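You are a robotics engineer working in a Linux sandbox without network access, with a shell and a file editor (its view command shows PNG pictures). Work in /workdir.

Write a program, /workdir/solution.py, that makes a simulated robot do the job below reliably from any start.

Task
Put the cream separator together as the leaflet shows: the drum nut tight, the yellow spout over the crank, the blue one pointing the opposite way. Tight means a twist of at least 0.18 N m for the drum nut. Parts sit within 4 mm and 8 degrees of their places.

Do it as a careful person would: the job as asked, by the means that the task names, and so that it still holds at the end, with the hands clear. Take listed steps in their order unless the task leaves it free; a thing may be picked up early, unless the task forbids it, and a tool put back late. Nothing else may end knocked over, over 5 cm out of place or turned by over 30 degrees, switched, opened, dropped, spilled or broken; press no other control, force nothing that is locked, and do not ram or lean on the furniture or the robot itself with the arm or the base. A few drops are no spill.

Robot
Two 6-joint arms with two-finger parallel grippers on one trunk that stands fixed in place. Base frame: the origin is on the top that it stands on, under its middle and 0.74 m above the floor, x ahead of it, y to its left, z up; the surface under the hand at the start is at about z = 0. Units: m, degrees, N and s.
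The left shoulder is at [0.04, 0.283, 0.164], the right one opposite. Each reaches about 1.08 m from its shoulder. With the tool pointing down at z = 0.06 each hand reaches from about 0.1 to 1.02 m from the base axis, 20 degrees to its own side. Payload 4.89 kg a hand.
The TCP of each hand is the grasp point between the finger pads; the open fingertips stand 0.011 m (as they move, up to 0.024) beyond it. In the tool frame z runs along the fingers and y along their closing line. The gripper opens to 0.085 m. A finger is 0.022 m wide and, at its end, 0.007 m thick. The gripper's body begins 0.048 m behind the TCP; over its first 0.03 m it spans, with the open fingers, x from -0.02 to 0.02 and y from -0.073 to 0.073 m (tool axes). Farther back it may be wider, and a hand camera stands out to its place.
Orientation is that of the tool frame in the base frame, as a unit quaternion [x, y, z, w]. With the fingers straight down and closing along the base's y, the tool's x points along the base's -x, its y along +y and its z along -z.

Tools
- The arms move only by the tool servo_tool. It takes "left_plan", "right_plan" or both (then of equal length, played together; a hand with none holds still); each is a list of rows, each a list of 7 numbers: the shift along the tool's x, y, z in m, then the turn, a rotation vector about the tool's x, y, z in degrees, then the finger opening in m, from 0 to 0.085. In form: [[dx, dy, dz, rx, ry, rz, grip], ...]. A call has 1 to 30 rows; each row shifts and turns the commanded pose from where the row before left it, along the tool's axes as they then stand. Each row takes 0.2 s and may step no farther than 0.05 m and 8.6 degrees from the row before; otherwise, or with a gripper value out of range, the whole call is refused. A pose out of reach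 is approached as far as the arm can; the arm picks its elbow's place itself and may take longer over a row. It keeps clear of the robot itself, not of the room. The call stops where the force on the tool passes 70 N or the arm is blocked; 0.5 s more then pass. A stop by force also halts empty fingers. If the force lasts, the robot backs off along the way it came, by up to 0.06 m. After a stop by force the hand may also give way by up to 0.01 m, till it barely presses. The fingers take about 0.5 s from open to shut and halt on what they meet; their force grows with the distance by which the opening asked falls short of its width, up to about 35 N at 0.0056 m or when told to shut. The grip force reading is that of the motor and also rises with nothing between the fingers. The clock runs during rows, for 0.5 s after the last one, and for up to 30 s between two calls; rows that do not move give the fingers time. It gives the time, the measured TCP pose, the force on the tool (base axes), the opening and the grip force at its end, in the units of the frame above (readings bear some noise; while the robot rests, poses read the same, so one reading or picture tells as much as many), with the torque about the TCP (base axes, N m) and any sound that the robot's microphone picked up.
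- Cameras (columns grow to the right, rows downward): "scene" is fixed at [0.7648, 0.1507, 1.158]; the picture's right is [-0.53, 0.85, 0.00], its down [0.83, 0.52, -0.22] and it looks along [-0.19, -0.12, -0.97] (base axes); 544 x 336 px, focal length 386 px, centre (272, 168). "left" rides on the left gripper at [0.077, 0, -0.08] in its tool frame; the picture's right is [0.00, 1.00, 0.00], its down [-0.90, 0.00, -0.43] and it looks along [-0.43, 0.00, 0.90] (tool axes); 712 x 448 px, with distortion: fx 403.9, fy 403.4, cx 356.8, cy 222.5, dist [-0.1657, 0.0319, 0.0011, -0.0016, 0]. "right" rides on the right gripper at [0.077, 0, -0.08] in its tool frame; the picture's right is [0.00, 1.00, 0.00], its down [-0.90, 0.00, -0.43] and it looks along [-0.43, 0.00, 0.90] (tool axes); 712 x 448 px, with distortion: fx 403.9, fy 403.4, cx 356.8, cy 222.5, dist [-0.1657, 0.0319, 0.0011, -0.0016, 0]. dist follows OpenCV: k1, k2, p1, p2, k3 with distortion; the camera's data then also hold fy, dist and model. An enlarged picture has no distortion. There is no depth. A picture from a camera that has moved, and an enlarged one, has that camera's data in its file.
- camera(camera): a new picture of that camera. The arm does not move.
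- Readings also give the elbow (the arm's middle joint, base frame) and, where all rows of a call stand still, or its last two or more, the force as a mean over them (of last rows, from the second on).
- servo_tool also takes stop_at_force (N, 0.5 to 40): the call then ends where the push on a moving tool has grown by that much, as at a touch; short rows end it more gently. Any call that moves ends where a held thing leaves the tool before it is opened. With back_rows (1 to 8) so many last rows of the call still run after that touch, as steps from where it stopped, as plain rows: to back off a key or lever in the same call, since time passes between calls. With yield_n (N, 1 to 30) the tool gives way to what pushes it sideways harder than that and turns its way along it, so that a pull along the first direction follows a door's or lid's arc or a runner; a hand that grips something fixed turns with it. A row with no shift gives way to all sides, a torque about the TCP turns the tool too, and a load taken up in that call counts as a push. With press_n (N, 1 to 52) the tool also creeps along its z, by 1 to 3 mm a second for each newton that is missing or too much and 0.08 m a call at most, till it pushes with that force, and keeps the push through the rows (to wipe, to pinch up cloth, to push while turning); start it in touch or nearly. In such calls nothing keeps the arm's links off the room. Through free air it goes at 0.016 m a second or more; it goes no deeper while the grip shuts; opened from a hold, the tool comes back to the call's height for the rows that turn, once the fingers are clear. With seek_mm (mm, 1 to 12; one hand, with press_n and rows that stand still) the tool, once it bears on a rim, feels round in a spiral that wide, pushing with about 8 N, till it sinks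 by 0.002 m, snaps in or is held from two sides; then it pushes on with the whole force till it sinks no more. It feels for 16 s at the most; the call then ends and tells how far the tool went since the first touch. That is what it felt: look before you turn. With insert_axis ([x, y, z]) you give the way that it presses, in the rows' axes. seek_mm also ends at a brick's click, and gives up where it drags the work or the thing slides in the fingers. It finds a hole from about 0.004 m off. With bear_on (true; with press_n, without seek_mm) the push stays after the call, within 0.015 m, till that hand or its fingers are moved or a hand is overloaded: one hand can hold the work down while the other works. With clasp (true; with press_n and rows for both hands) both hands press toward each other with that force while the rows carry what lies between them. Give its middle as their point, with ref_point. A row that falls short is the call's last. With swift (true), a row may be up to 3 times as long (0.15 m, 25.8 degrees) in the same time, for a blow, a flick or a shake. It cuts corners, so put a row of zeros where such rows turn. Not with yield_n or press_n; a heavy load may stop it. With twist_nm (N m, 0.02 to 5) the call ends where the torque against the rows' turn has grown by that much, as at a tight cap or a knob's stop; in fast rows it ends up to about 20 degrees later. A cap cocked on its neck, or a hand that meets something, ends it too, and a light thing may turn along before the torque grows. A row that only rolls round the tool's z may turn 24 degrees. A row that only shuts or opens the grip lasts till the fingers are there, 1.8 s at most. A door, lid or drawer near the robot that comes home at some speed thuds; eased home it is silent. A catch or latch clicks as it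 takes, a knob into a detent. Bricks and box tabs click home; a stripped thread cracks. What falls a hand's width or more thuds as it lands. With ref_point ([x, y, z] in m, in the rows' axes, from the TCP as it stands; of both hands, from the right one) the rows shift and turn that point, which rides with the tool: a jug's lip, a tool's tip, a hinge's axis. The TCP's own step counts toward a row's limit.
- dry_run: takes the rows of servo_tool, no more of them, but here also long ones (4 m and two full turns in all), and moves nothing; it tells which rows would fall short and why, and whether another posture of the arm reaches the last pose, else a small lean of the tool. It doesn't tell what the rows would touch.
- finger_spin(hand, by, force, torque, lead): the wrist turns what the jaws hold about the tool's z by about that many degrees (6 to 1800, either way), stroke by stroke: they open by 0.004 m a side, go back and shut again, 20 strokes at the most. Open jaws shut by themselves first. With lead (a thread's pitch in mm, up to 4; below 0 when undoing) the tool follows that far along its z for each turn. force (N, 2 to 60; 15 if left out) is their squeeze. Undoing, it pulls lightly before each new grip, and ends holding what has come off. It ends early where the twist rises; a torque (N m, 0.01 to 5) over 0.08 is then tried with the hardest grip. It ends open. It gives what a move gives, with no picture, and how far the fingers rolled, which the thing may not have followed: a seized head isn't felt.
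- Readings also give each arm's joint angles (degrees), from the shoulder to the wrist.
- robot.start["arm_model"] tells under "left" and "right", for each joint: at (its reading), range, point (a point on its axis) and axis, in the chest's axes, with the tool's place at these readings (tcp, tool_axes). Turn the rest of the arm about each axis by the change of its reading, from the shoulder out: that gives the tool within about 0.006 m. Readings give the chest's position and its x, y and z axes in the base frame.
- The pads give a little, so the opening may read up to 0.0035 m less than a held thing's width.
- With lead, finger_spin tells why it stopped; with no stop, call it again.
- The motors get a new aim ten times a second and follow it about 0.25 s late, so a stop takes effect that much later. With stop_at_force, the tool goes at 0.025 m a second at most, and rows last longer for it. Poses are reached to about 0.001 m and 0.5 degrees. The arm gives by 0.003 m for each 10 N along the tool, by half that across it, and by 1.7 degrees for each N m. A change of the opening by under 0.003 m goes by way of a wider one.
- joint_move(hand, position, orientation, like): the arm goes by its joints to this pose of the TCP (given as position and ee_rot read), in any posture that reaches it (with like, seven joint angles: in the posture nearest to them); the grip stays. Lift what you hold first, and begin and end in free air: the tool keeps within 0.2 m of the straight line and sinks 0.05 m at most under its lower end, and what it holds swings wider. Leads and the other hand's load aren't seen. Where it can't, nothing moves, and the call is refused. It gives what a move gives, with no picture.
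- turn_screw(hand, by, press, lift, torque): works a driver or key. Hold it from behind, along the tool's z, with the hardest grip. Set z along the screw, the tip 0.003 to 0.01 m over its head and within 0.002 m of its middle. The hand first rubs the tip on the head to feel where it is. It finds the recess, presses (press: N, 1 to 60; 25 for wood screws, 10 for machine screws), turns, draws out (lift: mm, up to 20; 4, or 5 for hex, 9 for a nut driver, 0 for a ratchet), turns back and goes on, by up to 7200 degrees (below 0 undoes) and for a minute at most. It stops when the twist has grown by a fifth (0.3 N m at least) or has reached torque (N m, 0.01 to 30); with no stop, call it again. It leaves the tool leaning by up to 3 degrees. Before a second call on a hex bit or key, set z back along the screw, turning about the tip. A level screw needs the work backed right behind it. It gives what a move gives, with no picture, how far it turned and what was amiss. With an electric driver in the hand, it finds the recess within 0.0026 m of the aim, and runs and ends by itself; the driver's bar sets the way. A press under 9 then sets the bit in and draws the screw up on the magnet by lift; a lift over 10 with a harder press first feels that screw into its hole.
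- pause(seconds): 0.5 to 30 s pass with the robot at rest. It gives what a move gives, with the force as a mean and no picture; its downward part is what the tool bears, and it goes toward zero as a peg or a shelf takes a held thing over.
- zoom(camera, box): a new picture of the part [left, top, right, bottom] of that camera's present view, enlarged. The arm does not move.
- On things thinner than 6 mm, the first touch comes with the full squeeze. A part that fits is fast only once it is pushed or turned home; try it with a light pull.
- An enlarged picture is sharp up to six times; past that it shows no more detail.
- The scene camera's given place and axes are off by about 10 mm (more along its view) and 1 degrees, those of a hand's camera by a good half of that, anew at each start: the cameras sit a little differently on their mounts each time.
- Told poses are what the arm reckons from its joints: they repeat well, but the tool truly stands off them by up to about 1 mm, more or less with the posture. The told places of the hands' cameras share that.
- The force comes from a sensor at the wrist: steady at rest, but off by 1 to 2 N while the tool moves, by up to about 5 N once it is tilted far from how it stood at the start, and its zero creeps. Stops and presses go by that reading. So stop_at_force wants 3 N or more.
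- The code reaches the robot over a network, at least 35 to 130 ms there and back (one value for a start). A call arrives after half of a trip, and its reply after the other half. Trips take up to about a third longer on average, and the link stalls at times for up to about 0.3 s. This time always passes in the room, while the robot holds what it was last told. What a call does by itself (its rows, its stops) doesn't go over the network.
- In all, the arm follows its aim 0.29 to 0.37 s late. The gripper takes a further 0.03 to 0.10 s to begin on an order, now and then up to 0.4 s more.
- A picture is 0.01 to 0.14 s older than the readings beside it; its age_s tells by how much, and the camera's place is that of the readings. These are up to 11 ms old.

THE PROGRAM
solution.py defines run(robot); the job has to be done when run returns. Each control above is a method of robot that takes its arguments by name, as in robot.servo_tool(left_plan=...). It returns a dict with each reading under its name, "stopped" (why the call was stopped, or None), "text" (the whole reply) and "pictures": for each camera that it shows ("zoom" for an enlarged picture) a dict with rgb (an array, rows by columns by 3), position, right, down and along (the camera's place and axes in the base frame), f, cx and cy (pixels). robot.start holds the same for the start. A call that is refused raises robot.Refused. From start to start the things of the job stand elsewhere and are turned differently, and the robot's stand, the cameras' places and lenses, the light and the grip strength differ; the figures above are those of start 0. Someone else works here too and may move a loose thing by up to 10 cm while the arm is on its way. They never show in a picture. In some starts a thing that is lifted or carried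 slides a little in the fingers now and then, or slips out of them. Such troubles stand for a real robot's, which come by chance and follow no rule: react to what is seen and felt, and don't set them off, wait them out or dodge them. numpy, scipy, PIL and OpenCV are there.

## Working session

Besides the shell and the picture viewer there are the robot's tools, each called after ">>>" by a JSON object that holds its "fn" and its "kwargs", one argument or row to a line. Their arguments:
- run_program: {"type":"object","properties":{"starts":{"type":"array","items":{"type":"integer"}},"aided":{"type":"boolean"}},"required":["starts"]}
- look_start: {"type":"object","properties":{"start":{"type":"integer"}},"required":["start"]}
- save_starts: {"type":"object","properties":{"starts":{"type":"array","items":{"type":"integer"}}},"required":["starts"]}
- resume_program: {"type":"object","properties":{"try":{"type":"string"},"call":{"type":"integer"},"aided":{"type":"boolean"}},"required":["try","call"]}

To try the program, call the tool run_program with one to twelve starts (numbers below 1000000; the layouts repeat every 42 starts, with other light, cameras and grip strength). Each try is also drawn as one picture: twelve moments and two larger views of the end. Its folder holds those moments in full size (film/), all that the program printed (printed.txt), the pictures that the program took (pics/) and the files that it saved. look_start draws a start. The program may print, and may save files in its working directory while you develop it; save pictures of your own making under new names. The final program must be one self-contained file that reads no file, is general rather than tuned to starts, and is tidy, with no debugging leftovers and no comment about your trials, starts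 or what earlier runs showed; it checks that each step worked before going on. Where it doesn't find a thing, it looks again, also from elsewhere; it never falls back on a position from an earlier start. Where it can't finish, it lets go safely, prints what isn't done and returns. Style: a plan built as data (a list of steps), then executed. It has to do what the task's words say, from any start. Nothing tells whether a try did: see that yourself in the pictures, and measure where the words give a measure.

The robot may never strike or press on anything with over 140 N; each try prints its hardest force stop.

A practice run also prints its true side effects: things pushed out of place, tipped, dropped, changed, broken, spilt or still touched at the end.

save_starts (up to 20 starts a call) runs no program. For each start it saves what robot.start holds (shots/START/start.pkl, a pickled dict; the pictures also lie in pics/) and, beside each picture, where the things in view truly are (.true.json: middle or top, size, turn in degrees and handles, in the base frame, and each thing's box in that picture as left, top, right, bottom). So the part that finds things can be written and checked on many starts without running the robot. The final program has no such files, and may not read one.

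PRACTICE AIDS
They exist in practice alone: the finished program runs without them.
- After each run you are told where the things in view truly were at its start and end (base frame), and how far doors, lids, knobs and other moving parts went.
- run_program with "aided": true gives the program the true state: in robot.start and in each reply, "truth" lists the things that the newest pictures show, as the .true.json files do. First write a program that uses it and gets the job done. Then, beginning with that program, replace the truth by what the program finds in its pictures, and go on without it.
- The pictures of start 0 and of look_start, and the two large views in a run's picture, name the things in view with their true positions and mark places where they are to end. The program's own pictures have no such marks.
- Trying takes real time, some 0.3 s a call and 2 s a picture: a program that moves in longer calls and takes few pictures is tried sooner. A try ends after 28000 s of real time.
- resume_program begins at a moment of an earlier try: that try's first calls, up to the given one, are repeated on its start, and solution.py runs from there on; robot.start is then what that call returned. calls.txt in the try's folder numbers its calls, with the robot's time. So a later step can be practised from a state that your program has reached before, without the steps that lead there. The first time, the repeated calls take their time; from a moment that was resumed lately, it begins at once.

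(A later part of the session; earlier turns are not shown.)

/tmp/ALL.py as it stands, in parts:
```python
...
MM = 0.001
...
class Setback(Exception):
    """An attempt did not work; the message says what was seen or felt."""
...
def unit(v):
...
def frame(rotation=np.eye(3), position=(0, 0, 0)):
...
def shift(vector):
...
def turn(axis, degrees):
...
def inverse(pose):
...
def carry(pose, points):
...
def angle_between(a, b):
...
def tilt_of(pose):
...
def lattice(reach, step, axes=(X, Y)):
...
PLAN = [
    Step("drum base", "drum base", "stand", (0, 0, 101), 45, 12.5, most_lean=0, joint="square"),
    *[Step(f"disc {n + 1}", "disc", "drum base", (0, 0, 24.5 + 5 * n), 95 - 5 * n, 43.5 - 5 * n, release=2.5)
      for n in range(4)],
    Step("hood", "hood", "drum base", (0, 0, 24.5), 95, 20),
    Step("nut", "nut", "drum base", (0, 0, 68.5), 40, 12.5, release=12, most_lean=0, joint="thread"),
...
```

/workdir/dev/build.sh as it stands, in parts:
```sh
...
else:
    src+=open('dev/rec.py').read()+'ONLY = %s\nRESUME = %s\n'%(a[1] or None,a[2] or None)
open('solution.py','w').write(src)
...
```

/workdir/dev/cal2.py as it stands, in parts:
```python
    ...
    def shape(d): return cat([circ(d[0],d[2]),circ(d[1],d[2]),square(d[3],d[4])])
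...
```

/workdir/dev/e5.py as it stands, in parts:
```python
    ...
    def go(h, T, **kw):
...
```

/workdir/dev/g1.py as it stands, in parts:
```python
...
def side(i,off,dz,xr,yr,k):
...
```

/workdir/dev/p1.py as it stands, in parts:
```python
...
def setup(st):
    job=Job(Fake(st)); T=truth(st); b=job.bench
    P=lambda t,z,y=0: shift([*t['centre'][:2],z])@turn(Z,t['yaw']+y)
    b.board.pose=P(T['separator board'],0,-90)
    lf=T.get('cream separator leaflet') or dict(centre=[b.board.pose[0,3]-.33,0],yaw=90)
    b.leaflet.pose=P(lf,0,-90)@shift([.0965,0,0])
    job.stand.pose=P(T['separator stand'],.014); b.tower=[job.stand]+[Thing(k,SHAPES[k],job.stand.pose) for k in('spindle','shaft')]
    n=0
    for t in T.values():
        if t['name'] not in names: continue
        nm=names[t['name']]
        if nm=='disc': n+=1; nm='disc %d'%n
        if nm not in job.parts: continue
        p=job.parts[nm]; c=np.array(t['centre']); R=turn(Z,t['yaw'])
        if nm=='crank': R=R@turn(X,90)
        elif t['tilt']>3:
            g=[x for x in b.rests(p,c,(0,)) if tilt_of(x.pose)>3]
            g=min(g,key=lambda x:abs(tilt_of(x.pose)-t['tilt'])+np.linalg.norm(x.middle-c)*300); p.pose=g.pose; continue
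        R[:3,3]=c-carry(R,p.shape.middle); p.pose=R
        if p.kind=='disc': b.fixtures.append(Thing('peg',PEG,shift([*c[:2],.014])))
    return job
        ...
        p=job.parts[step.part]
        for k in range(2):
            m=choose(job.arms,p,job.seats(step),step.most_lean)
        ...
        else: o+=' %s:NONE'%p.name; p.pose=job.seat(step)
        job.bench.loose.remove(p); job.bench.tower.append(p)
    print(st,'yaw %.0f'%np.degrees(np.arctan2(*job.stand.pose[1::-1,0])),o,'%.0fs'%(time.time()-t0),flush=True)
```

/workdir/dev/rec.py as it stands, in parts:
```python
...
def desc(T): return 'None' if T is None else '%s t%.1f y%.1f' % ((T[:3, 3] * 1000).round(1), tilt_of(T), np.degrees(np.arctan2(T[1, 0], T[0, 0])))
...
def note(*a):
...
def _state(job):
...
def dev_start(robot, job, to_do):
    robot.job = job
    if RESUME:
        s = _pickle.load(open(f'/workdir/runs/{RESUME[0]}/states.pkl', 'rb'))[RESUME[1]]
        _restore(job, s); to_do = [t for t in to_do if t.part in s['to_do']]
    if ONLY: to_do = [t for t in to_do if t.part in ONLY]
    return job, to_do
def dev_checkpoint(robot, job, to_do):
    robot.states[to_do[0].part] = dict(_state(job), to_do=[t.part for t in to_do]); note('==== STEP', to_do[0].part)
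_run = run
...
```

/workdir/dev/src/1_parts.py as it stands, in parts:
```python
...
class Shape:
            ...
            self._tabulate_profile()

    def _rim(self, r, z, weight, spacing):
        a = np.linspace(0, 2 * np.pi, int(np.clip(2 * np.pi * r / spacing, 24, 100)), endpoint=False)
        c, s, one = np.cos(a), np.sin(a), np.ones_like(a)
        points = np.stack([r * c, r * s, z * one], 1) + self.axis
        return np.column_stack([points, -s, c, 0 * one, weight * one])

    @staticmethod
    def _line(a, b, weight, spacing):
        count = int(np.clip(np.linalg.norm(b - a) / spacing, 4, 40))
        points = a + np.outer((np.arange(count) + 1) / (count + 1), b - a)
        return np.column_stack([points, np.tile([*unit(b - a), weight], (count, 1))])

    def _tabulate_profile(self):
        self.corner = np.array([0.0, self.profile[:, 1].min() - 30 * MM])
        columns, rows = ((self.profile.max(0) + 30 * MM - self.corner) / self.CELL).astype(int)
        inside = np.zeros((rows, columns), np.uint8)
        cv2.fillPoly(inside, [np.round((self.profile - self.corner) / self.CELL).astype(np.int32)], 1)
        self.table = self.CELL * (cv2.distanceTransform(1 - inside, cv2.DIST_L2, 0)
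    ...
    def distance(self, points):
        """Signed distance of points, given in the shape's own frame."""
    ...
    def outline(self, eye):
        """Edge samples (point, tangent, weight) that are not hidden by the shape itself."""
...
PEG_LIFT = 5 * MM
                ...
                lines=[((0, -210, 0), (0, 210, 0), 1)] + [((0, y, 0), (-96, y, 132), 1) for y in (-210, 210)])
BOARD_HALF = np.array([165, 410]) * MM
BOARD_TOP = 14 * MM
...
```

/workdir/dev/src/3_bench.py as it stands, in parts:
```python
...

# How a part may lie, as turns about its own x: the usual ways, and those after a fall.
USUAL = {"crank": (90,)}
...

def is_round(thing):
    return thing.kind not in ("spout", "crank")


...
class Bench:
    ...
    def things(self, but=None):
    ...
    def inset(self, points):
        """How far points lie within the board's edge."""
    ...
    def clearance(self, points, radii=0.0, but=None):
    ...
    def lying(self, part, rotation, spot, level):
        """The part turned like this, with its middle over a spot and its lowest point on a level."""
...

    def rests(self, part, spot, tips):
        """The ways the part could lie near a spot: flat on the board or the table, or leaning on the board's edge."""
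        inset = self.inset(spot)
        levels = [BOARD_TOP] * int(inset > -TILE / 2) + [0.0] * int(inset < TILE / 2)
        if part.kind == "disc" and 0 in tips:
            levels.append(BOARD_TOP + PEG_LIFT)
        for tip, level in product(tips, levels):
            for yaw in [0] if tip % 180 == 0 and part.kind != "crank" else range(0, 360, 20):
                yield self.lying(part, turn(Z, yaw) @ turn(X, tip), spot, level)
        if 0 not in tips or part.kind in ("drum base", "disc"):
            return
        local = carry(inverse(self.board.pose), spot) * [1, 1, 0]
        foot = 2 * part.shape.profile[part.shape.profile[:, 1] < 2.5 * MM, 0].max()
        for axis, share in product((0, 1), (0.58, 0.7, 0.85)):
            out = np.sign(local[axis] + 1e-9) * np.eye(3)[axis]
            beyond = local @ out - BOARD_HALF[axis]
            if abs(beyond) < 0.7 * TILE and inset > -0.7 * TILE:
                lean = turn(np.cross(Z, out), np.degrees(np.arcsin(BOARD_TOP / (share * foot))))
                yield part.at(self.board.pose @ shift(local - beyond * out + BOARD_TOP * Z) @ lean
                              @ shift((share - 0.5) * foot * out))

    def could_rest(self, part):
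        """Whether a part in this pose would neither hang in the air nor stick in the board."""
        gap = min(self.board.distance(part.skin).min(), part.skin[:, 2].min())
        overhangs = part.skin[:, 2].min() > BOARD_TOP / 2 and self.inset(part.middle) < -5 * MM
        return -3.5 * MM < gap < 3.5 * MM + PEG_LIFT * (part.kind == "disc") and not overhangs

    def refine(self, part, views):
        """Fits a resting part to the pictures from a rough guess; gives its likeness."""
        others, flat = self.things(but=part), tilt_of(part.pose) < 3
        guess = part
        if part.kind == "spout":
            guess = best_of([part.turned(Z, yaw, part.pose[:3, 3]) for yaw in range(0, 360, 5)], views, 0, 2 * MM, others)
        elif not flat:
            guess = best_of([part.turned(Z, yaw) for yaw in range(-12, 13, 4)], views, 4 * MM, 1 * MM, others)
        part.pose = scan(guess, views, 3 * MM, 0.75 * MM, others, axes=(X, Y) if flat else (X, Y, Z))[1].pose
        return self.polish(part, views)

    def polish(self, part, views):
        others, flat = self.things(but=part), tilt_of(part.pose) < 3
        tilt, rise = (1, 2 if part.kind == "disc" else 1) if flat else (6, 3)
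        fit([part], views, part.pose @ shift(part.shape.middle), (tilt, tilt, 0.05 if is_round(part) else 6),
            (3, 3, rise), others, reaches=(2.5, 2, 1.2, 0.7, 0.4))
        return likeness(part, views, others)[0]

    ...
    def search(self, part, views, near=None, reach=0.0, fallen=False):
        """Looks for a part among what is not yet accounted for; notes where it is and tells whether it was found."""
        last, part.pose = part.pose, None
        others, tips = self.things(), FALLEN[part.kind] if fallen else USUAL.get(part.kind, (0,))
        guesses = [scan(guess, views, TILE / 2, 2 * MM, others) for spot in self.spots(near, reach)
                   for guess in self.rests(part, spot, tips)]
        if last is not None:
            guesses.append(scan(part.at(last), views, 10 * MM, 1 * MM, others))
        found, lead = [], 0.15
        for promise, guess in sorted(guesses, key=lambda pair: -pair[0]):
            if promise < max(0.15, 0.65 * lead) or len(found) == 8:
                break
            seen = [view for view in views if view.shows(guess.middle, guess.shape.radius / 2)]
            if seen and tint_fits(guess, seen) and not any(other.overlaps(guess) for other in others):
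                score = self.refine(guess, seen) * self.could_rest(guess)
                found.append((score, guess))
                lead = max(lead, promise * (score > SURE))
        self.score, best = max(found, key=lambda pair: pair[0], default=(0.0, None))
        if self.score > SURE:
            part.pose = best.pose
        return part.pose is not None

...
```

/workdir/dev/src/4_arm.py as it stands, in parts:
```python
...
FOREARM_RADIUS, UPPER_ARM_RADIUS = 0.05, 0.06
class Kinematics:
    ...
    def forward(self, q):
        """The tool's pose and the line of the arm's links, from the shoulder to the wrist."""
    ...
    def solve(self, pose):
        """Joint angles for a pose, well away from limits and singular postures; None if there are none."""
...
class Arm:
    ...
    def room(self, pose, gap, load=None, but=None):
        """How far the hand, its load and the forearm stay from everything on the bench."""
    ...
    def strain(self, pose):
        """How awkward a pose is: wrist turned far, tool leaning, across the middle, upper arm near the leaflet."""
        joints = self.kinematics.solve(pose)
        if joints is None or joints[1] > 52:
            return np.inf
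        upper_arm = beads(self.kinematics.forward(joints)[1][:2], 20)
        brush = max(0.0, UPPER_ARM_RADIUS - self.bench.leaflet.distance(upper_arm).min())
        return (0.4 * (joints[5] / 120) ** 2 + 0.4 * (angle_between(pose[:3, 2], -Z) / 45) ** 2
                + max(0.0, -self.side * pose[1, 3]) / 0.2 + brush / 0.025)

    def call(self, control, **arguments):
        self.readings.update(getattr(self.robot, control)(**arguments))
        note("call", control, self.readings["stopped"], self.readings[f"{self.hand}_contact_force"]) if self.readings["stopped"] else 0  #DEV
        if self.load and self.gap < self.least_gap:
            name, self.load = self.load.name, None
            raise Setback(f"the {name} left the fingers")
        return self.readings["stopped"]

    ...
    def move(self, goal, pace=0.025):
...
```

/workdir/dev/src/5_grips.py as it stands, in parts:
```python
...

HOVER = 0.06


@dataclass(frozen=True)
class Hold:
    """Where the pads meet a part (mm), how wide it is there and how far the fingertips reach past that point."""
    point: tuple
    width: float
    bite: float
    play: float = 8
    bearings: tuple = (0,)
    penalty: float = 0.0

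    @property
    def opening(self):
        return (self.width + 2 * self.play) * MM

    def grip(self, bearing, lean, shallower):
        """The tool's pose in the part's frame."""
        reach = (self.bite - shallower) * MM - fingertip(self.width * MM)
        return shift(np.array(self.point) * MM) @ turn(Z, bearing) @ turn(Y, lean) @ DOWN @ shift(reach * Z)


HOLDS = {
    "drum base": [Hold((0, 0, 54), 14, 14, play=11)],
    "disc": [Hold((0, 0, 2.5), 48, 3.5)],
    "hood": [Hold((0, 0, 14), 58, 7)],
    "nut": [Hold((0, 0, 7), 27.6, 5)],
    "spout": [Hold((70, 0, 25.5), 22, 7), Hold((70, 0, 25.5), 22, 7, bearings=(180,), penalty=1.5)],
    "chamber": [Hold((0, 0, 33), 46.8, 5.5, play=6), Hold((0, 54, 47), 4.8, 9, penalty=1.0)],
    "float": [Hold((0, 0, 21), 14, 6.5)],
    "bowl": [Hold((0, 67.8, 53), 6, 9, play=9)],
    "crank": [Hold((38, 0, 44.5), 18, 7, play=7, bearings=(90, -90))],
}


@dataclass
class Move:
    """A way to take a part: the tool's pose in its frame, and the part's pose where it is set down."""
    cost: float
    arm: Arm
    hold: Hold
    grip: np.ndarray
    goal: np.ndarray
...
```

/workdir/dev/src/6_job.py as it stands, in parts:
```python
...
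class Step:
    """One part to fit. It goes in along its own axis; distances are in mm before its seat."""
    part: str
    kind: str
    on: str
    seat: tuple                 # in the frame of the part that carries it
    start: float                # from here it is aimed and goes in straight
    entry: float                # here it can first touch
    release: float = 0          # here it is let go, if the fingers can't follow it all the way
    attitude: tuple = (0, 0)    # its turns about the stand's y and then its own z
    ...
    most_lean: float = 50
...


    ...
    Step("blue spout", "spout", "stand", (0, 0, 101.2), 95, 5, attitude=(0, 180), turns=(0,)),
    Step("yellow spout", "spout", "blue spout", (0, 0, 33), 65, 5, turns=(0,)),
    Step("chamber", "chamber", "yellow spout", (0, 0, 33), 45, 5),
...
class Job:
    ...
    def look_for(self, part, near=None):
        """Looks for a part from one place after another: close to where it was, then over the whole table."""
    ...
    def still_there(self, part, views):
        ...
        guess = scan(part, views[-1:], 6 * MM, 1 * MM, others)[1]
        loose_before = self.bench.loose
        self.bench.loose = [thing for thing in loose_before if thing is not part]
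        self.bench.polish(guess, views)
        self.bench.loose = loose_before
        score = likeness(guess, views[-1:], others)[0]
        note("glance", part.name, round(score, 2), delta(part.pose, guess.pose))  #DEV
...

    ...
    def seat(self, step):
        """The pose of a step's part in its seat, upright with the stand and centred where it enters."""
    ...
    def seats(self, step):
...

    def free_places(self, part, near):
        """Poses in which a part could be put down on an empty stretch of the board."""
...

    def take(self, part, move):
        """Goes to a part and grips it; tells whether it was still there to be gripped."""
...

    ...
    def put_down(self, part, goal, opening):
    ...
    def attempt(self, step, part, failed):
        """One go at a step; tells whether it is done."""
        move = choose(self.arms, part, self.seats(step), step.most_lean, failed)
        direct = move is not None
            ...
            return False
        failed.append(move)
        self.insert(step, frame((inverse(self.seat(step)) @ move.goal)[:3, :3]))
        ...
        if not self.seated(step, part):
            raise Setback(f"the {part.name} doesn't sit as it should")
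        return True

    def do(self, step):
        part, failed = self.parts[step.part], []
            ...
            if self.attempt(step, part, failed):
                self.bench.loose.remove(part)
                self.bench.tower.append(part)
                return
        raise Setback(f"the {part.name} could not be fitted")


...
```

```bash
cd /workdir; python3 - <<'E'
s=open('dev/src/5_grips.py').read()
i=s.index('@dataclass\nclass Move')
s=s[:i]+'''@dataclass
class Move:
    """A way to carry a part from one pose to another; `grip` is the tool's pose in the part's frame."""
    cost: float = np.inf
    arm: Arm = None
    hold: Hold = None
    grip: np.ndarray = None
    source: np.ndarray = None
    goal: np.ndarray = None
    final: bool = False


def alike(part, pose):
    """The (penalty, pose) pairs that amount to the same for this part."""
    return [(0.0, pose @ turn(Z, yaw)) for yaw in (range(0, 360, 10) if is_round(part) else [0])]


def ranked(arm, places, grip, steepest=180):
    """The (penalty, pose) places that an arm can reach with a grip, the easiest first."""
    costs = [(penalty + arm.strain(pose @ grip), pose) for penalty, pose in places
             if (pose @ grip)[2, 2] <= -np.cos(np.radians(steepest))]
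    return sorted((place for place in costs if place[0] < np.inf), key=lambda place: place[0])


def roomiest(arm, hold, part, places, grip):
    """The best of these ranked places that leaves the hand room to come, close, open and go."""
    best = np.inf, None
    for cost, pose in places:
        tool = pose @ grip
        states = [(0, hold.width * MM), (0, hold.opening), (HOVER / 2, hold.opening), (HOVER, hold.opening)]
        if cost < best[0] and all(arm.room(tool @ shift(-back * Z), gap, but=part) > 0.3 * MM for back, gap in states):
            cramped = 1 - min(arm.room(shift(0.012 * Z) @ tool, hold.opening, but=part) / 0.012, 1)
            best = min(best, (cost + cramped, pose), key=lambda place: place[0])
    return best


def choose(arms, part, sources, goals, most_lean=180, failed=()):
    """The best single move that takes a part from one of the sources to one of the goals."""
    candidates = []
    for arm, hold, lean in product(arms, HOLDS[part.kind], range(-170, 181, 10)):
        for bearing in hold.bearings if abs(lean) <= most_lean else ():
            grip = hold.grip(bearing, lean, 0)
            if (picks := ranked(arm, sources, grip, STEEPEST_PICK)) and (places := ranked(arm, goals, grip)):
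                penalty = hold.penalty + 0.4 * abs(np.sin(np.radians(2 * lean)))
                penalty += sum(0.7 for move in failed if move.arm is arm and move.hold is hold
                               and angle_between(move.grip[:3, 2], grip[:3, 2]) < 15)
                candidates += [(penalty + shallower / hold.bite, arm, hold, hold.grip(bearing, lean, shallower), picks, places)
                               for shallower in np.arange(0, min(hold.bite, 7), 2)]
    best, bound = Move(), lambda candidate: candidate[0] + candidate[4][0][0] + candidate[5][0][0]
    for candidate in sorted(candidates, key=bound):
        penalty, arm, hold, grip, picks, places = candidate
        if bound(candidate) >= min(best.cost, TOO_AWKWARD):
            break
        if part.shape.distance(carry(grip, arm.outline((hold.width + 4) * MM, None))).min() > 0:
            taking, source = roomiest(arm, hold, part, picks, grip)
            if penalty + taking + places[0][0] < best.cost:
                setting, goal = roomiest(arm, hold, part, places, grip)
                best = min(best, Move(penalty + taking + setting, arm, hold, grip, source, goal), key=lambda move: move.cost)
    return best


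def next_move(arms, bench, part, goals, most_lean, failed, stages=None):
    """The first move of the easiest way to a goal, which may lead over places where the part is put down and
    taken anew. Its cost is that of the whole way."""
    direct = choose(arms, part, alike(part, part.pose), goals, most_lean, failed)
    direct.final = stages is None
    stages = STAGES.get(part.kind, (UPRIGHT, FALLEN[part.kind])) if stages is None else stages
    if not stages or direct.cost < (2 * REGRIP if is_round(part) else REGRIP):
        return direct
    onward = choose(arms, part, bench.free_places(part, stages[0]), goals, most_lean, failed)
    if onward.cost + REGRIP >= direct.cost:
        return direct
    first = next_move(arms, bench, part, alike(part, onward.source), 180, failed, stages[1:])
    first.cost += onward.cost + REGRIP
    return min(direct, first, key=lambda move: move.cost)
'''
s=s.replace('''HOVER = 0.06
''','''HOVER = 0.06
STEEPEST_PICK = 58
REGRIP, TOO_AWKWARD = 1.5, 12.0
STAGES = {"crank": (PROPPED, tipped(90, -90))}
''').replace('bearings=(90, -90))]','bearings=tuple(range(0, 360, 30)))]')
open('dev/src/5_grips.py','w').write(s)

s=open('dev/src/3_bench.py').read()
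i=s.index('# How a part may lie'); j=s.index('def is_round')
s=s[:i].rstrip()+'''


def tipped(*angles):
    return [turn(X, angle) for angle in angles]


# How a part may lie: the usual ways, and those after a fall. The crank can also stand on its hub and the end of its arm.
UPRIGHT, PROPPED = tipped(0), [turn(Y, 25.6)]
USUAL = {"crank": tipped(90)}
FALLEN = {"drum base": tipped(50, 90, 112), "disc": tipped(141, 180), "hood": tipped(90, 127, 180), "nut": tipped(90),
          "float": tipped(90, 124, 180), "chamber": tipped(90, 180), "bowl": tipped(66, 90, 180), "spout": tipped(180),
          "crank": tipped(-90) + PROPPED}


'''+s[j:]
s=s.replace('def rests(self, part, spot, tips):','def rests(self, part, spot, attitudes):')
s=s.replace('''        if part.kind == "disc" and 0 in tips:
            levels.append(BOARD_TOP + PEG_LIFT)
        for tip, level in product(tips, levels):
            for yaw in [0] if tip % 180 == 0 and part.kind != "crank" else range(0, 360, 20):
                yield self.lying(part, turn(Z, yaw) @ turn(X, tip), spot, level)
        if 0 not in tips or part.kind in ("drum base", "disc"):
''','''        if part.kind == "disc" and attitudes is UPRIGHT:
            levels.append(BOARD_TOP + PEG_LIFT)
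        for attitude, level in product(attitudes, levels):
            for yaw in [0] if abs(attitude[2, 2]) > 0.99 else range(0, 360, 20):
                yield self.lying(part, turn(Z, yaw) @ attitude, spot, level)
        if attitudes is not UPRIGHT or part.kind in ("drum base", "disc"):
''')
s=s.replace('''others, tips = self.things(), FALLEN[part.kind] if fallen else USUAL.get(part.kind, (0,))''','''others, attitudes = self.things(), FALLEN[part.kind] if fallen else USUAL.get(part.kind, UPRIGHT)''').replace('self.rests(part, spot, tips)','self.rests(part, spot, attitudes)')
s=s.replace('''    def could_rest(self, part):''','''    def free_places(self, part, attitudes):
        """(penalty, pose) pairs in which a part could be put down on an empty stretch of the board, on either side."""
        places, spots = [], carry(self.board.pose, lattice(0.4, 0.03))
        spots = spots[self.inset(spots) > min(part.shape.radius, 0.06) + 0.01]
        for handy in ([0.52, 0.27, 0], [0.52, -0.27, 0]):
            for spot in sorted(spots, key=lambda spot: np.linalg.norm(spot - handy)):
                around = spot + lattice(part.shape.radius + 0.02, 0.02) + 0.036 * Z
                if self.clearance(around, but=part) > 0.021:
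                    places += [(0.0, self.lying(part, turn(Z, yaw) @ attitude, spot, BOARD_TOP).pose)
                               for yaw, attitude in product(range(0, 360, 30), attitudes)]
                    break
        return places

    def could_rest(self, part):''')
s=s.replace('''    def polish(self, part, views):
        others, flat = self.things(but=part), tilt_of(part.pose) < 3
''','''    @staticmethod
    def polish(part, views, others):
        flat = tilt_of(part.pose) < 3
''').replace('return self.polish(part, views)','return self.polish(part, views, others)')
open('dev/src/3_bench.py','w').write(s)

s=open('dev/src/4_arm.py').read()
i=s.index('        if joints is None or joints[1] > 52:'); j=s.index('    def call(')
s=s[:i]+'''        if joints is None:
            return np.inf
        return (0.4 * (joints[5] / 120) ** 2 + 0.4 * (angle_between(pose[:3, 2], -Z) / 45) ** 2
                + max(0.0, -self.side * pose[1, 3]) / 0.2 + (self.brush(joints) / 0.05) ** 2)

    def brush(self, joints):
        """How far the leaflet's top edge would have to give way, ahead or aside, to the upper arm."""
        shoulder, elbow = carry(inverse(self.bench.leaflet.pose), self.kinematics.forward(joints)[1][:2])
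        along = unit(elbow - shoulder)
        edge = LEAFLET_CORNER - shoulder
        ahead = (UPPER_ARM_RADIUS + edge[2] * along[0]) / max(along[2], 0.1) - edge[0]
        aside = UPPER_ARM_RADIUS + LEAFLET_CORNER[1] - abs(shoulder[1] + along[1] * (edge[::2] @ along[::2]))
        return max(0.0, min(ahead, aside))

'''+s[j:]
open('dev/src/4_arm.py','w').write(s)
s=open('dev/src/1_parts.py').read()
s=s.replace('BOARD_HALF =','LEAFLET_CORNER = np.array([-193, 210, 265]) * MM\nBOARD_HALF =')
open('dev/src/1_parts.py','w').write(s)

s=open('dev/src/6_job.py').read()
i=s.index('    def free_places('); j=s.index('    def take(')
s=s[:i]+s[j:]
s=s.replace('''        loose_before = self.bench.loose
        self.bench.loose = [thing for thing in loose_before if thing is not part]
        self.bench.polish(guess, views)
        self.bench.loose = loose_before
''','''        self.bench.polish(guess, views, others)
''')
i=s.index('        move = choose(self.arms, part, self.seats(step)'); j=s.index('        failed.append(move)')
s=s[:i]+'''        move = next_move(self.arms, self.bench, part, self.seats(step), step.most_lean, failed)
        if not move.arm:
            raise Setback(f"no hand can get hold of the {part.name}")
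        note("move", part.name, move.final, move.arm.hand, round(move.cost, 2), "lean %.0f" % angle_between(move.grip[:3, 2], -Z))  #DEV
        part.pose = move.source
        if not self.take(part, move):
            self.look_for(part, part.middle)
            return False
        if not move.final:
            self.put_down(part, move.goal, move.hold.opening)
            return False
'''+s[j:]
open('dev/src/6_job.py','w').write(s)

s=open('dev/p1.py').read()
s=s.replace("b.rests(p,c,(0,))","b.rests(p,c,UPRIGHT)")
i=s.index('        for k in range(2):'); j=s.index('        job.bench.loose.remove')
s=s[:i]+'''        for k in range(5):
            m=next_move(job.arms,job.bench,p,job.seats(step),step.most_lean,[])
            if not m.arm: o+=' %s:NONE'%p.name; p.pose=job.seat(step); break
            q=m.arm.kinematics.solve(m.goal@m.grip); q0=m.arm.kinematics.solve(m.source@m.grip)
            if m.cost>1 or not m.final or p.kind=='crank': o+=' %s%s:%s%.1f l%.0f b%.0f/%.0f'%('' if m.final else '>',p.name.split()[0],m.arm.hand[0],m.cost,angle_between(m.grip[:3,2],-Z),m.arm.brush(q0)*1000,m.arm.brush(q)*1000)
            p.pose=m.goal
            if m.final:
                if p.kind=='crank': o+=' up%.0f dir%s close%s %s'%(m.goal[2,0],m.grip[:3,2].round(1),m.grip[:3,1].round(1),q.round())
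                p.pose=m.goal@shift([0,0,-step.release*MM]); break
'''+s[j:]
open('dev/p1.py','w').write(s)
E
(python3 dev/p1.py 0 1 2 3 4 5 6 7 8 9 > /tmp/a.txt 2>&1 & python3 dev/p1.py 10 11 12 13 14 15 16 17 18 19 > /tmp/b.txt 2>&1; wait); cat /tmp/a.txt /tmp/b.txt
```

```text
0 yaw 89  nut:r2.5 l0 b65/0 float:r1.9 l10 b64/0 crank:l6.9 l60 b0/0 up-0 dir[-0.  -0.9 -0.5] close[ 1. -0.  0.] [ 15.  13. 126. 146.  61. 106.] 14s
1 yaw -90  nut:r1.8 l0 b68/0 float:r2.7 l10 b79/0 crank:l7.3 l60 b0/0 up-0 dir[-0.  -0.9 -0.5] close[ 1. -0.  0.] [ 49.  48.  58.  82. 109. -37.] 20s
2 yaw 91  nut:r2.1 l0 b72/0 crank:l3.0 l60 b0/0 up1 dir[-0.  -0.9 -0.5] close[ 1. -0.  0.] [ 3. 51. 73. 34. 56. 90.] 5s
3 yaw 89  disc:l1.1 l0 b54/0 nut:r1.1 l0 b0/0 crank:l9.0 l60 b69/34 up-0 dir[-0.  -0.9 -0.5] close[ 1. -0.  0.] [  1.  10. 126. 136.  60.  89.] 26s
4 yaw -23  crank:l6.4 l60 b0/0 up-0 dir[-0.  -0.9 -0.5] close[ 1. -0.  0.] [26. 48. 56. 74. 89.  2.] 11s
5 yaw -9  blue:r1.2 l0 b0/0 crank:l6.8 l50 b30/30 up-0 dir[-0.  -0.8 -0.6] close[ 1. -0.  0.] [17. 46. 62. 68. 85.  6.] 26s
6 yaw 90  crank:l3.3 l60 b18/0 up1 dir[-0.  -0.9 -0.5] close[ 1. -0.  0.] [ 9. 54. 67. 31. 51. 90.] 6s
7 yaw 90  nut:l1.4 l0 b0/0 float:r3.3 l10 b87/0 crank:l3.1 l60 b0/0 up1 dir[-0.  -0.9 -0.5] close[ 1. -0.  0.] [ 7. 54. 67. 31. 53. 90.] 7s
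8 yaw -2  nut:r2.2 l0 b72/0 blue:r1.2 l10 b21/0 yellow:r1.4 l20 b42/12 chamber:r1.0 l10 b45/0 float:r2.1 l10 b67/0 crank:r10.2 l70 b94/102 up1 dir[-0.  -0.9 -0.3] close[ 1. -0.  0.] [ -1.  41.  94.  45.  19. -90.] 13s
9 yaw 89  nut:r2.3 l0 b68/0 float:r2.4 l10 b71/0 crank:NONE 13s
10 yaw -5  crank:r4.7 l70 b62/37 up1 dir[-0.  -0.9 -0.3] close[ 1. -0.  0.] [ -3.  43.  89.  42.  18. -90.] 6s
11 yaw 92  crank:l3.0 l60 b0/0 up1 dir[-0.  -0.9 -0.5] close[ 1. -0.  0.] [ 3. 50. 75. 35. 55. 90.] 6s
12 yaw 90  crank:l3.3 l60 b24/0 up1 dir[-0.  -0.9 -0.5] close[ 1. -0.  0.] [ 4. 59. 58. 27. 56. 90.] 6s
13 yaw 6  float:r2.4 l0 b73/0 crank:r4.6 l80 b27/70 up1 dir[-0.  -1.  -0.2] close[ 1. -0.  0.] [ -5.  43.  90.  43.  21. -90.] 6s
14 yaw -106  >crank:r9.0 l80 b37/11 >crank:r5.8 l60 b13/25 crank:r2.0 l20 b4/7 up1 dir[-0.3  0.  -0.9] close[0. 1. 0.] [-13.  18. 148. 173.  20. -83.] 20s
15 yaw 89  crank:l3.0 l60 b7/0 up1 dir[-0.  -0.9 -0.5] close[ 1. -0.  0.] [ 4. 59. 57. 26. 57. 90.] 5s
16 yaw 89  nut:r3.6 l0 b94/0 yellow:r2.6 l10 b74/0 >crank:l8.4 l80 b0/0 >crank:l5.5 l60 b0/0 crank:l2.0 l20 b0/0 up1 dir[-0.3  0.  -0.9] close[0. 1. 0.] [  3.  29. 123. 157.  20. -85.] 22s
17 yaw 90  crank:l3.5 l60 b34/0 up1 dir[-0.  -0.9 -0.5] close[ 1. -0.  0.] [ 0. 57. 62. 29. 60. 90.] 10s
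18 yaw 90  nut:r1.8 l0 b51/0 >crank:l8.3 l80 b0/0 >crank:l5.5 l60 b0/0 crank:l2.0 l20 b0/0 up1 dir[-0.3  0.  -0.9] close[0. 1. 0.] [  1.  28. 124. 154.  20. -88.] 21s
19 yaw 99  nut:r5.1 l0 b108/0 yellow:r1.2 l10 b34/0 crank:l2.6 l80 b0/0 up1 dir[-0.  -1.  -0.2] close[ 1. -0.  0.] [10. 55. 65. 30. 61. 90.] 8s
```

```bash
cd /workdir; cat runs/008_start16/printed.txt | cut -c1-220; cat runs/008_start3/printed.txt | cut -c1-220; cat > /tmp/q.py <<'E'
import sys; sys.argv=['x']
__name__='x'
exec(open('/workdir/dev/p1.py').read())
for st in (9,0,4):
    job=setup(st)
    for step in PLAN[:-1]:
        p=job.parts[step.part]; p.pose=job.seat(step); job.bench.loose.remove(p); job.bench.tower.append(p)
    step=PLAN[-1]; p=job.parts['crank']
    def show(m):
        if not m.arm: print('none'); return
        print(m.arm.hand,round(m.cost,2),m.grip[:3,2],m.grip[:3,1],desc(m.source),m.arm.kinematics.solve(m.source@m.grip),desc(m.goal),m.arm.kinematics.solve(m.goal@m.grip))
    a=choose(job.arms,p,job.bench.free_places(p,PROPPED),job.seats(step)); show(a)
    b=choose(job.arms,p,job.bench.free_places(p,tipped(90,-90)),alike(p,a.source)); show(b)
    if b.arm: c=choose(job.arms,p,alike(p,p.pose),alike(p,b.source)); show(c)
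E
python3 /tmp/q.py
```

```text
right [ 0.74 -0.41  0.3 ] [-10.5, 24.4] ([1.1, -0.3, 0.0], [-0.1, 0.1, 0.0]) [0.8, 0.0, 0.0] None []
right [ 0.74 -0.41  0.2 ] [-10.5, 26.4] ([0.3, -0.3, 0.0], [0.0, 0.0, 0.1]) [0.3, -0.3, -0.1] None []
right [ 0.74 -0.41  0.06] [-10.5, 34.1] ([0.4, -0.4, -0.1], [0.0, 0.0, 0.1]) [0.3, -0.3, 0.2] None []
right [ 0.74 -0.41  0.3 ] [-10.5, 24.3] ([0.2, -0.1, 0.7], [0.0, -0.1, 0.1]) [0.1, -0.3, 0.2] None []
right [ 0.58 -0.51  0.3 ] [-24.5, 2.9] ([0.5, 0.1, 0.2], [-0.1, -0.2, 0.1]) [0.6, 0.2, 0.2] None []
right [ 0.58 -0.51  0.08] [-24.5, 15.0] ([-0.1, -0.2, 0.3], [0.0, 0.1, 0.1]) [-0.1, -0.2, 0.4] None []
right [ 0.58 -0.32  0.1 ] [-3.8, 13.4] ([0.1, 0.1, 0.2], [0.2, 0.0, 0.1]) [0.2, -0.2, 0.2] None [([0.252, -0.163, 0.133], 93.0, 0)]
right [ 0.68 -0.08  0.2 ] [17.8, 30.0] ([-0.1, 0.6, -0.2], [0.1, 0.0, -0.0]) [-0.1, 0.2, -0.1] None [([0.252, -0.163, 0.133], 93.0, 0)]
right [ 0.68 -0.08  0.06] [17.8, 37.3] ([0.0, 0.2, -0.3], [0.0, 0.0, 0.0]) [0.0, 0.2, 0.0] None [([0.252, -0.163, 0.133], 93.0, 0)]
right [ 0.68 -0.2   0.35] [7.8, 21.1] ([-0.2, 0.1, -0.6], [-0.1, -0.1, 0.1]) [0.0, 0.3, -0.7] None []
REAL 48 s, in calls 48 s
left [0.74 0.34 0.3 ] [-4.6, 25.0] ([1.1, 0.3, -0.2], [0.0, 0.2, 0.0]) [0.0, 0.2, 0.1] None [([0.255, 0.074, 0.133], 101.0, 0)]
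left [0.74 0.34 0.2 ] [-4.6, 27.0] ([0.3, 0.0, 0.2], [0.0, 0.1, 0.0]) [0.2, 0.0, 0.4] None [([0.257, 0.068, 0.133], 101.0, 0)]
left [0.74 0.34 0.09] [-4.6, 32.5] ([-0.4, -0.1, 0.2], [0.0, 0.1, 0.0]) [-0.4, -0.1, 0.5] None [([0.262, 0.058, 0.133], 101.0, 0)]
left [0.74 0.34 0.3 ] [-4.6, 25.0] ([0.0, -0.3, 0.3], [0.0, -0.1, 0.0]) [0.0, -0.3, 0.1] None [([0.262, 0.058, 0.133], 101.0, 0)]
left [0.48 0.47 0.3 ] [-25.2, -12.0] ([-0.1, 0.0, -0.5], [0.1, -0.1, -0.0]) [0.4, -0.1, -0.4] None [([0.262, 0.058, 0.133], 101.0, 0)]
left [0.48 0.47 0.14] [-25.3, -4.3] ([0.9, 0.7, 0.3], [0.0, 0.1, 0.0]) [0.6, 0.6, 0.0] None [([0.263, 0.058, 0.133], 101.0, 0)]
left [0.65 0.42 0.07] [-13.1, 23.2] ([0.4, -0.2, -0.4], [-0.1, 0.3, 0.1]) [0.2, 0.2, 0.0] None [([0.263, 0.058, 0.133], 101.0, 0)]
left [0.65 0.18 0.12] [10.0, 24.8] ([-0.2, -0.4, -0.1], [-0.2, 0.0, 0.0]) [-0.1, 0.1, -0.1] None [([0.263, 0.058, 0.133], 101.0, 0)]
left [0.5  0.3  0.35] [-1.8, -7.5] ([0.0, -0.1, -0.1], [0.1, -0.2, -0.0]) [0.3, -0.3, -0.2] None [([0.263, 0.058, 0.133], 101.0, 0)]
REAL 40 s, in calls 40 s
left 1.93 [-0.34  0.   -0.94] [-0. -1.  0.] [545.  260.   18.1] tilt 25.6 yaw 180.0 [  5.82  26.65 153.27 225.38  94.15   4.08] [530.9  45.   72.2] tilt 90.0 yaw -154.4 [ -5.75  21.72 125.44 129.25  21.07  70.9 ]
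left 1.91 [ 0.    0.87 -0.5 ] [ 1. -0.  0.] [545.7 241.3  23.5] tilt 90.0 yaw 90.0 [  1.21  14.68 147.76 192.43  90.6    1.05] [545.  260.   18.1] tilt 25.6 yaw 180.0 [-30.91  16.25 141.09 127.42  31.35  27.06]
none
left 2.02 [-0.34  0.   -0.94] [0. 1. 0.] [480.5 271.5  18.1] tilt 25.6 yaw 0.0 [ 1.26 37.55 84.2  76.15 89.1   0.88] [495.9  -5.   72.2] tilt 90.0 yaw -154.4 [  0.36  23.46 130.41 152.12  20.01 -91.86]
left 2.36 [ 0.    0.77 -0.64] [ 1. -0.  0.] [541.8 252.7  23.5] tilt 90.0 yaw 90.0 [ -1.03  23.4  153.83 217.23  89.34  -0.79] [480.5 271.5  18.1] tilt 25.6 yaw 0.0 [ 20.83  36.76  91.23  85.44 128.11 -65.94]
none
right 3.26 [-0.34  0.   -0.94] [-0. -1.  0.] [ 550.2 -244.8   18.1] tilt 25.6 yaw -120.0 [-25.97  13.11 144.24 161.46  44.54 -84.25] [530.8  -4.7  72.2] tilt 90.0 yaw 93.6 [12.66 58.72 45.21 38.07 56.78 13.79]
right 1.91 [-0.   -0.87 -0.5 ] [-1.  0.  0.] [ 566.  -252.3   23.5] tilt 90.0 yaw -90.0 [ -0.72  15.82 145.49 191.3   89.64  -0.63] [ 550.2 -244.8   18.1] tilt 25.6 yaw -120.0 [-15.32  38.72  90.58  69.24  64.63 -15.09]
right 2.34 [-0.   -0.98 -0.17] [-1.  0.  0.] [640.  -21.7  23. ] tilt 90.0 yaw 90.0 [  23.43   49.71   61.58  102.11   86.04 -156.89] [ 566.  -252.3   23.5] tilt 90.0 yaw -90.0 [ -0.57  11.59 132.32 153.91  89.9   -0.57]
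```

```bash
cd /workdir; python3 - <<'E'
s=open('dev/src/5_grips.py').read()
i=s.index('def next_move(')
s=s[:i]+'''def stages_for(part):
    """The attitudes in which a part may be put down on its way, the last one first."""
    as_it_lies = [frame(part.pose[:3, :3])]
    if part.kind == "crank":
        return PROPPED, as_it_lies
    return (UPRIGHT,) if tilt_of(part.pose) < 45 else (UPRIGHT, tipped(90), as_it_lies)


def next_move(arms, bench, part, goals, stages, most_lean=180, failed=()):
    """The first move of the easiest way to a goal, which may lead over places where the part is put down and
    taken anew. Its cost is that of the whole way."""
    direct = choose(arms, part, alike(part, part.pose), goals, most_lean, failed)
    if not stages or direct.cost < 2 * REGRIP:
        return direct
    onward = choose(arms, part, bench.free_places(part, stages[0]), goals, most_lean, failed)
    if onward.cost + REGRIP >= direct.cost:
        return direct
    first = next_move(arms, bench, part, alike(part, onward.source), stages[1:], failed=failed)
    first.cost, first.final = first.cost + onward.cost + REGRIP, False
    return min(direct, first, key=lambda move: move.cost)
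'''
s=s.replace('''STAGES = {"crank": (PROPPED, tipped(90, -90))}
''','').replace('final: bool = False','final: bool = True')
open('dev/src/5_grips.py','w').write(s)
s=open('dev/p1.py').read()
s=s.replace("job.seats(step),step.most_lean,[])","job.seats(step),stages_for(p),step.most_lean,[])")
s=s.replace("        p=job.parts[step.part]\n","""        if step.part=='blue spout':
            p=job.parts['crank']; b=job.bench
            goals=job.seats(PLAN[-1])[:1]
            for att in stages_for(p):
                m=choose(job.arms,p,b.free_places(p,att),goals); goals=alike(p,m.source)
            m=choose(job.arms,p,alike(p,p.pose),goals)
            if m.arm: o+=' EARLY:%s%.1f b%.0f %s'%(m.arm.hand[0],m.cost,m.arm.brush(m.arm.kinematics.solve(m.source@m.grip))*1000,m.goal[:2,3]); p.pose=m.goal
            else: o+=' EARLY NONE'
        p=job.parts[step.part]
""")
open('dev/p1.py','w').write(s)
E
(python3 dev/p1.py 0 1 2 3 4 5 6 7 8 9 > /tmp/a.txt 2>&1 & python3 dev/p1.py 10 11 12 13 14 15 16 17 18 19 > /tmp/b.txt 2>&1; wait); cat /tmp/a.txt /tmp/b.txt
```

```text
0 yaw 89  nut:r2.5 l0 b65/0 EARLY:l0.9 b0 [0.54 0.2 ] float:r1.9 l10 b64/0 >crank:l5.9 l40 b0/0 crank:l2.0 l20 b0/0 up1 dir[-0.3  0.  -0.9] close[0. 1. 0.] [  0.  23. 130. 152.  20. -92.] 18s
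1 yaw -90  nut:r1.8 l0 b68/0 EARLY:l0.8 b0 [0.52 0.17] float:r2.7 l10 b79/0 >crank:r16.2 l120 b45/60 crank:r6.6 l60 b1/6 up-0 dir[-0.  -0.9 -0.5] close[-1.  0.  0.] [  3.   7. 130. 139.  60. -86.] 34s
Traceback (most recent call last):
  File "/workdir/dev/p1.py", line 42, in <module>
    m=choose(job.arms,p,b.free_places(p,att),goals); goals=alike(p,m.source)
                                                           ~~~~~^^^^^^^^^^^^
  File "ALL", line 984, in alike
ValueError: matmul: Input operand 0 does not have enough dimensions (has 0, gufunc core with signature (n?,k),(k,m?)->(n?,m?) requires 1)
Traceback (most recent call last):
  File "/workdir/dev/p1.py", line 42, in <module>
    m=choose(job.arms,p,b.free_places(p,att),goals); goals=alike(p,m.source)
                                                           ~~~~~^^^^^^^^^^^^
  File "ALL", line 984, in alike
ValueError: matmul: Input operand 0 does not have enough dimensions (has 0, gufunc core with signature (n?,k),(k,m?)->(n?,m?) requires 1)
```

```bash
cd /workdir; python3 - <<'E'
s=open('dev/src/5_grips.py').read()
i=s.index('    direct = choose(arms, part, alike(part, part.pose), goals, most_lean, failed)\n    if not stages')
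s=s[:i]+'''    best = choose(arms, part, alike(part, part.pose), goals, most_lean, failed)
    places = bench.free_places(part, stages[0]) if stages and best.cost > 2 * REGRIP else []
    for _ in range(3):
        onward = choose(arms, part, places, goals, most_lean, failed)
        if onward.cost + 2 * REGRIP >= best.cost:
            break
        first = next_move(arms, bench, part, alike(part, onward.source), stages[1:], failed=failed)
        first.cost, first.final = first.cost + onward.cost + REGRIP, False
        best = min(best, first, key=lambda move: move.cost)
        places = [place for place in places if place[1] is not onward.source and best.cost > onward.cost + 3.5 * REGRIP]
    return best
'''
s=s.replace('''def stages_for(part):
    """The attitudes in which a part may be put down on its way, the last one first."""
    as_it_lies = [frame(part.pose[:3, :3])]
    if part.kind == "crank":
        return PROPPED, as_it_lies
    return (UPRIGHT,) if tilt_of(part.pose) < 45 else (UPRIGHT, tipped(90), as_it_lies)
''','''def as_it_lies(part):
    return [frame(part.pose[:3, :3])]


def stages_for(part):
    """The attitudes in which a part may be put down on its way, the last one first."""
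    if part.kind == "crank":
        return PROPPED, as_it_lies(part)
    return (UPRIGHT,) if tilt_of(part.pose) < 45 else (UPRIGHT, tipped(90), as_it_lies(part))
''')
open('dev/src/5_grips.py','w').write(s)
s=open('dev/src/3_bench.py').read()
s=s.replace('''        for handy in ([0.52, 0.27, 0], [0.52, -0.27, 0]):
            for spot in sorted(spots, key=lambda spot: np.linalg.norm(spot - handy)):
                around = spot + lattice(part.shape.radius + 0.02, 0.02) + 0.036 * Z
                if self.clearance(around, but=part) > 0.021:
''','''        around = lattice(part.shape.radius, 0.015)
        around = around[np.linalg.norm(around, axis=1) < part.shape.radius + 0.005] + (BOARD_TOP + 0.022) * Z
        for handy in product([0.53], (0.22, -0.22, 0.34, -0.34), [0]):
            for spot in sorted(spots, key=lambda spot: np.linalg.norm(spot - handy)):
                if self.clearance(spot + around, but=part) > 0.021:
''').replace("on an empty stretch of the board, on either side.","on empty stretches of the board.")
open('dev/src/3_bench.py','w').write(s)
s=open('dev/src/4_arm.py').read()
s=s.replace('''        return (0.4 * (joints[5] / 120) ** 2 + 0.4 * (angle_between(pose[:3, 2], -Z) / 45) ** 2
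                + max(0.0, -self.side * pose[1, 3]) / 0.2 + (self.brush(joints) / 0.05) ** 2)
''','''        wrist = (joints[5] / 120) ** 2 + ((joints[4] - 90) / 65) ** 4 + (angle_between(pose[:3, 2], -Z) / 45) ** 2
        return 0.4 * wrist + max(0.0, -self.side * pose[1, 3]) / 0.2 + (self.brush(joints) / 0.05) ** 2
''')
open('dev/src/4_arm.py','w').write(s)
s=open('dev/src/6_job.py').read()
s=s.replace('''    def take(''','''    def handy_places(self, part):
        """Places where the crank can wait for the arm on the shaft's side, with its handle toward that arm."""
        side = np.sign(0.3 * self.stand.pose[1, 0] - self.bench.leaflet.pose[1, 3])
        return [(10 * abs(pose[1, 3] - 0.3 * side) + angle_between(pose[:3, 2], np.array([-1, side, 0])) / 60, pose)
                for _, pose in self.bench.free_places(part, as_it_lies(part))]

    def take(''')
s=s.replace('''        move = next_move(self.arms, self.bench, part, self.seats(step), step.most_lean, failed)
''','''        if step.on == "board":
            move = next_move(self.arms, self.bench, part, self.handy_places(part), (), failed=failed)
        else:
            move = next_move(self.arms, self.bench, part, self.seats(step), stages_for(part), step.most_lean, failed)
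''').replace('''        if not move.final:
            self.put_down(part, move.goal, move.hold.opening)
            return False
''','''        if not move.final or step.on == "board":
            self.put_down(part, move.goal, move.hold.opening)
            return move.final
''').replace('''            raise Setback(f"the {part.name} doesn't sit as it should")
        return True''','''            raise Setback(f"the {part.name} doesn't sit as it should")
        self.bench.loose.remove(part)
        self.bench.tower.append(part)
        return True''').replace('''                self.bench.loose.remove(part)
                self.bench.tower.append(part)
                return
        raise Setback(f"the {part.name} could''','''                return
        raise Setback(f"the {part.name} could''')
s=s.replace('''    Step("yellow spout"''','''    Step("crank", "crank", "board"),   # moved aside while the arm can still reach over the separator
    Step("yellow spout"''').replace("seat: tuple                 #","seat: tuple = (0, 0, 0)     #").replace("start: float                #","start: float = 0            #").replace("entry: float                #","entry: float = 0            #")
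open('dev/src/6_job.py','w').write(s)
s=open('dev/p1.py').read()
i=s.index("        if step.part=='blue spout':"); j=s.index("        p=job.parts[step.part]\n")
s=s[:i]+"""        if step.on=='board':
            p=job.parts['crank']; m=next_move(job.arms,job.bench,p,job.handy_places(p),())
            if m.arm: o+=' EARLY:%s%.1f b%.0f %s'%(m.arm.hand[0],m.cost,m.arm.brush(m.arm.kinematics.solve(m.source@m.grip))*1000,m.goal[:2,3]); p.pose=m.goal
            else: o+=' EARLY NONE'
            continue
"""+s[j:]
s=s.replace("if m.cost>1 or not m.final","if m.cost>3 or not m.final")
open('dev/p1.py','w').write(s)
s=open('dev/rec.py').read()
s=s.replace("to_do = [t for t in to_do if t.part in s['to_do']]","to_do = to_do[-s['left']:]").replace("robot.states[to_do[0].part] = dict(_state(job), to_do=[t.part for t in to_do])","robot.states[to_do[0].part + ('-aside' if to_do[0].on == 'board' else '')] = dict(_state(job), left=[i for i, t in enumerate(PLAN[::-1], 1) if t is to_do[0]][0])")
open('dev/rec.py','w').write(s)
E
(python3 dev/p1.py 0 1 2 3 4 5 6 7 8 9 > /tmp/a.txt 2>&1 & python3 dev/p1.py 10 11 12 13 14 15 16 17 18 19 > /tmp/b.txt 2>&1; wait); cat /tmp/a.txt /tmp/b.txt
```

```text
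0 yaw 89  EARLY:l1.7 b0 [0.58 0.24] crank:l6.3 l50 b0/0 up-0 dir[-0.  -0.8 -0.6] close[-1.  0.  0.] [ 10.  14. 130. 151.  51. -78.] 19s
1 yaw -90  EARLY:r1.7 b35 [ 0.43 -0.26] crank:r8.4 l60 b61/6 up-0 dir[-0.  -0.9 -0.5] close[-1.  0.  0.] [  3.   7. 130. 139.  60. -86.] 17s
2 yaw 91  EARLY:l2.0 b0 [0.55 0.2 ] crank:l3.1 l60 b0/0 up1 dir[-0.  -0.9 -0.5] close[-1.  0.  0.] [  3.  51.  73.  34.  56. -90.] 9s
3 yaw 89  EARLY:r3.3 b0 [0.55 0.25] crank:l7.3 l60 b21/34 up-0 dir[-0.  -0.9 -0.5] close[-1.  0.  0.] [  1.  10. 126. 136.  60. -91.] 33s
4 yaw -23  EARLY:r2.0 b25 [ 0.47 -0.2 ] crank:r4.9 l50 b13/32 up1 dir[-0.  -0.8 -0.6] close[-1.  0.  0.] [ 1. 44. 87. 41. 16. 90.] 9s
5 yaw -9  EARLY:r2.7 b7 [ 0.45 -0.16] crank:r7.5 l60 b0/10 up-0 dir[-0.  -0.9 -0.5] close[-1.  0.  0.] [  28.   52.   50.   78.   72. -147.] 28s
6 yaw 90  EARLY:l1.6 b14 [0.56 0.25] crank:l3.1 l60 b0/0 up1 dir[-0.  -0.9 -0.5] close[-1.  0.  0.] [  9.  54.  67.  31.  51. -90.] 8s
7 yaw 90  EARLY:l1.0 b0 [0.57 0.31] float:r3.3 l10 b87/0 crank:l3.1 l60 b0/0 up1 dir[-0.  -0.9 -0.5] close[-1.  0.  0.] [  7.  54.  67.  31.  53. -90.] 9s
8 yaw -2  EARLY:l2.0 b0 [0.56 0.23] crank:l6.8 l50 b0/0 up-0 dir[-0.  -0.8 -0.6] close[ 1. -0.  0.] [24. 49. 58. 68. 76. 17.] 15s
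9 yaw 89  EARLY:l1.1 b0 [0.58 0.3 ] crank:l3.3 l60 b0/0 up1 dir[-0.  -0.9 -0.5] close[-1.  0.  0.] [  6.  59.  56.  26.  55. -90.] 10s
10 yaw -5  EARLY:l1.9 b0 [0.6  0.24] crank:l6.8 l50 b0/0 up-0 dir[-0.  -0.8 -0.6] close[ 1. -0.  0.] [24. 57. 41. 60. 78. 15.] 9s
11 yaw 92  EARLY:l1.7 b0 [0.55 0.23] crank:l1.9 l90 b0/0 up1 dir[-0. -1. -0.] close[-1.  0.  0.] [ 13.  60.  54.  25.  75. -90.] 5s
12 yaw 90  EARLY:l1.6 b19 [0.61 0.25] crank:l3.1 l60 b0/0 up1 dir[-0.  -0.9 -0.5] close[-1.  0.  0.] [  4.  59.  58.  27.  56. -90.] 8s
13 yaw 6  EARLY:l2.0 b0 [0.57 0.2 ] crank:l6.7 l50 b0/0 up-0 dir[-0.  -0.8 -0.6] close[ 1. -0.  0.] [24. 53. 50. 67. 71. 24.] 8s
14 yaw -106  EARLY:r1.9 b34 [ 0.47 -0.23] >crank:r6.5 l60 b6/26 crank:r2.5 l20 b4/7 up1 dir[-0.3  0.  -0.9] close[0. 1. 0.] [-13.  18. 148. 173.  20. -83.] 10s
15 yaw 89  EARLY:l2.3 b1 [0.58 0.16] crank:l3.1 l60 b0/0 up1 dir[-0.  -0.9 -0.5] close[-1.  0.  0.] [  4.  59.  57.  26.  57. -90.] 8s
16 yaw 89  nut:r3.6 l0 b94/0 EARLY:l2.3 b0 [0.62 0.19] >crank:l6.1 l60 b0/0 crank:l2.5 l20 b0/0 up1 dir[-0.3  0.  -0.9] close[0. 1. 0.] [  3.  29. 123. 157.  20. -85.] 10s
17 yaw 90  EARLY:l1.4 b11 [0.57 0.33] crank:l3.3 l60 b0/0 up1 dir[-0.  -0.9 -0.5] close[-1.  0.  0.] [  0.  57.  62.  29.  60. -90.] 8s
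18 yaw 90  EARLY:l1.5 b0 [0.62 0.27] >crank:l6.2 l60 b0/0 crank:l2.5 l20 b0/0 up1 dir[-0.3  0.  -0.9] close[0. 1. 0.] [  1.  28. 124. 154.  20. -88.] 9s
19 yaw 99  nut:r5.1 l0 b108/0 EARLY:l2.0 b0 [0.57 0.23] crank:l2.1 l80 b0/0 up1 dir[-0.  -1.  -0.2] close[-1.  0.  0.] [ 10.  55.  65.  30.  61. -90.] 6s
```

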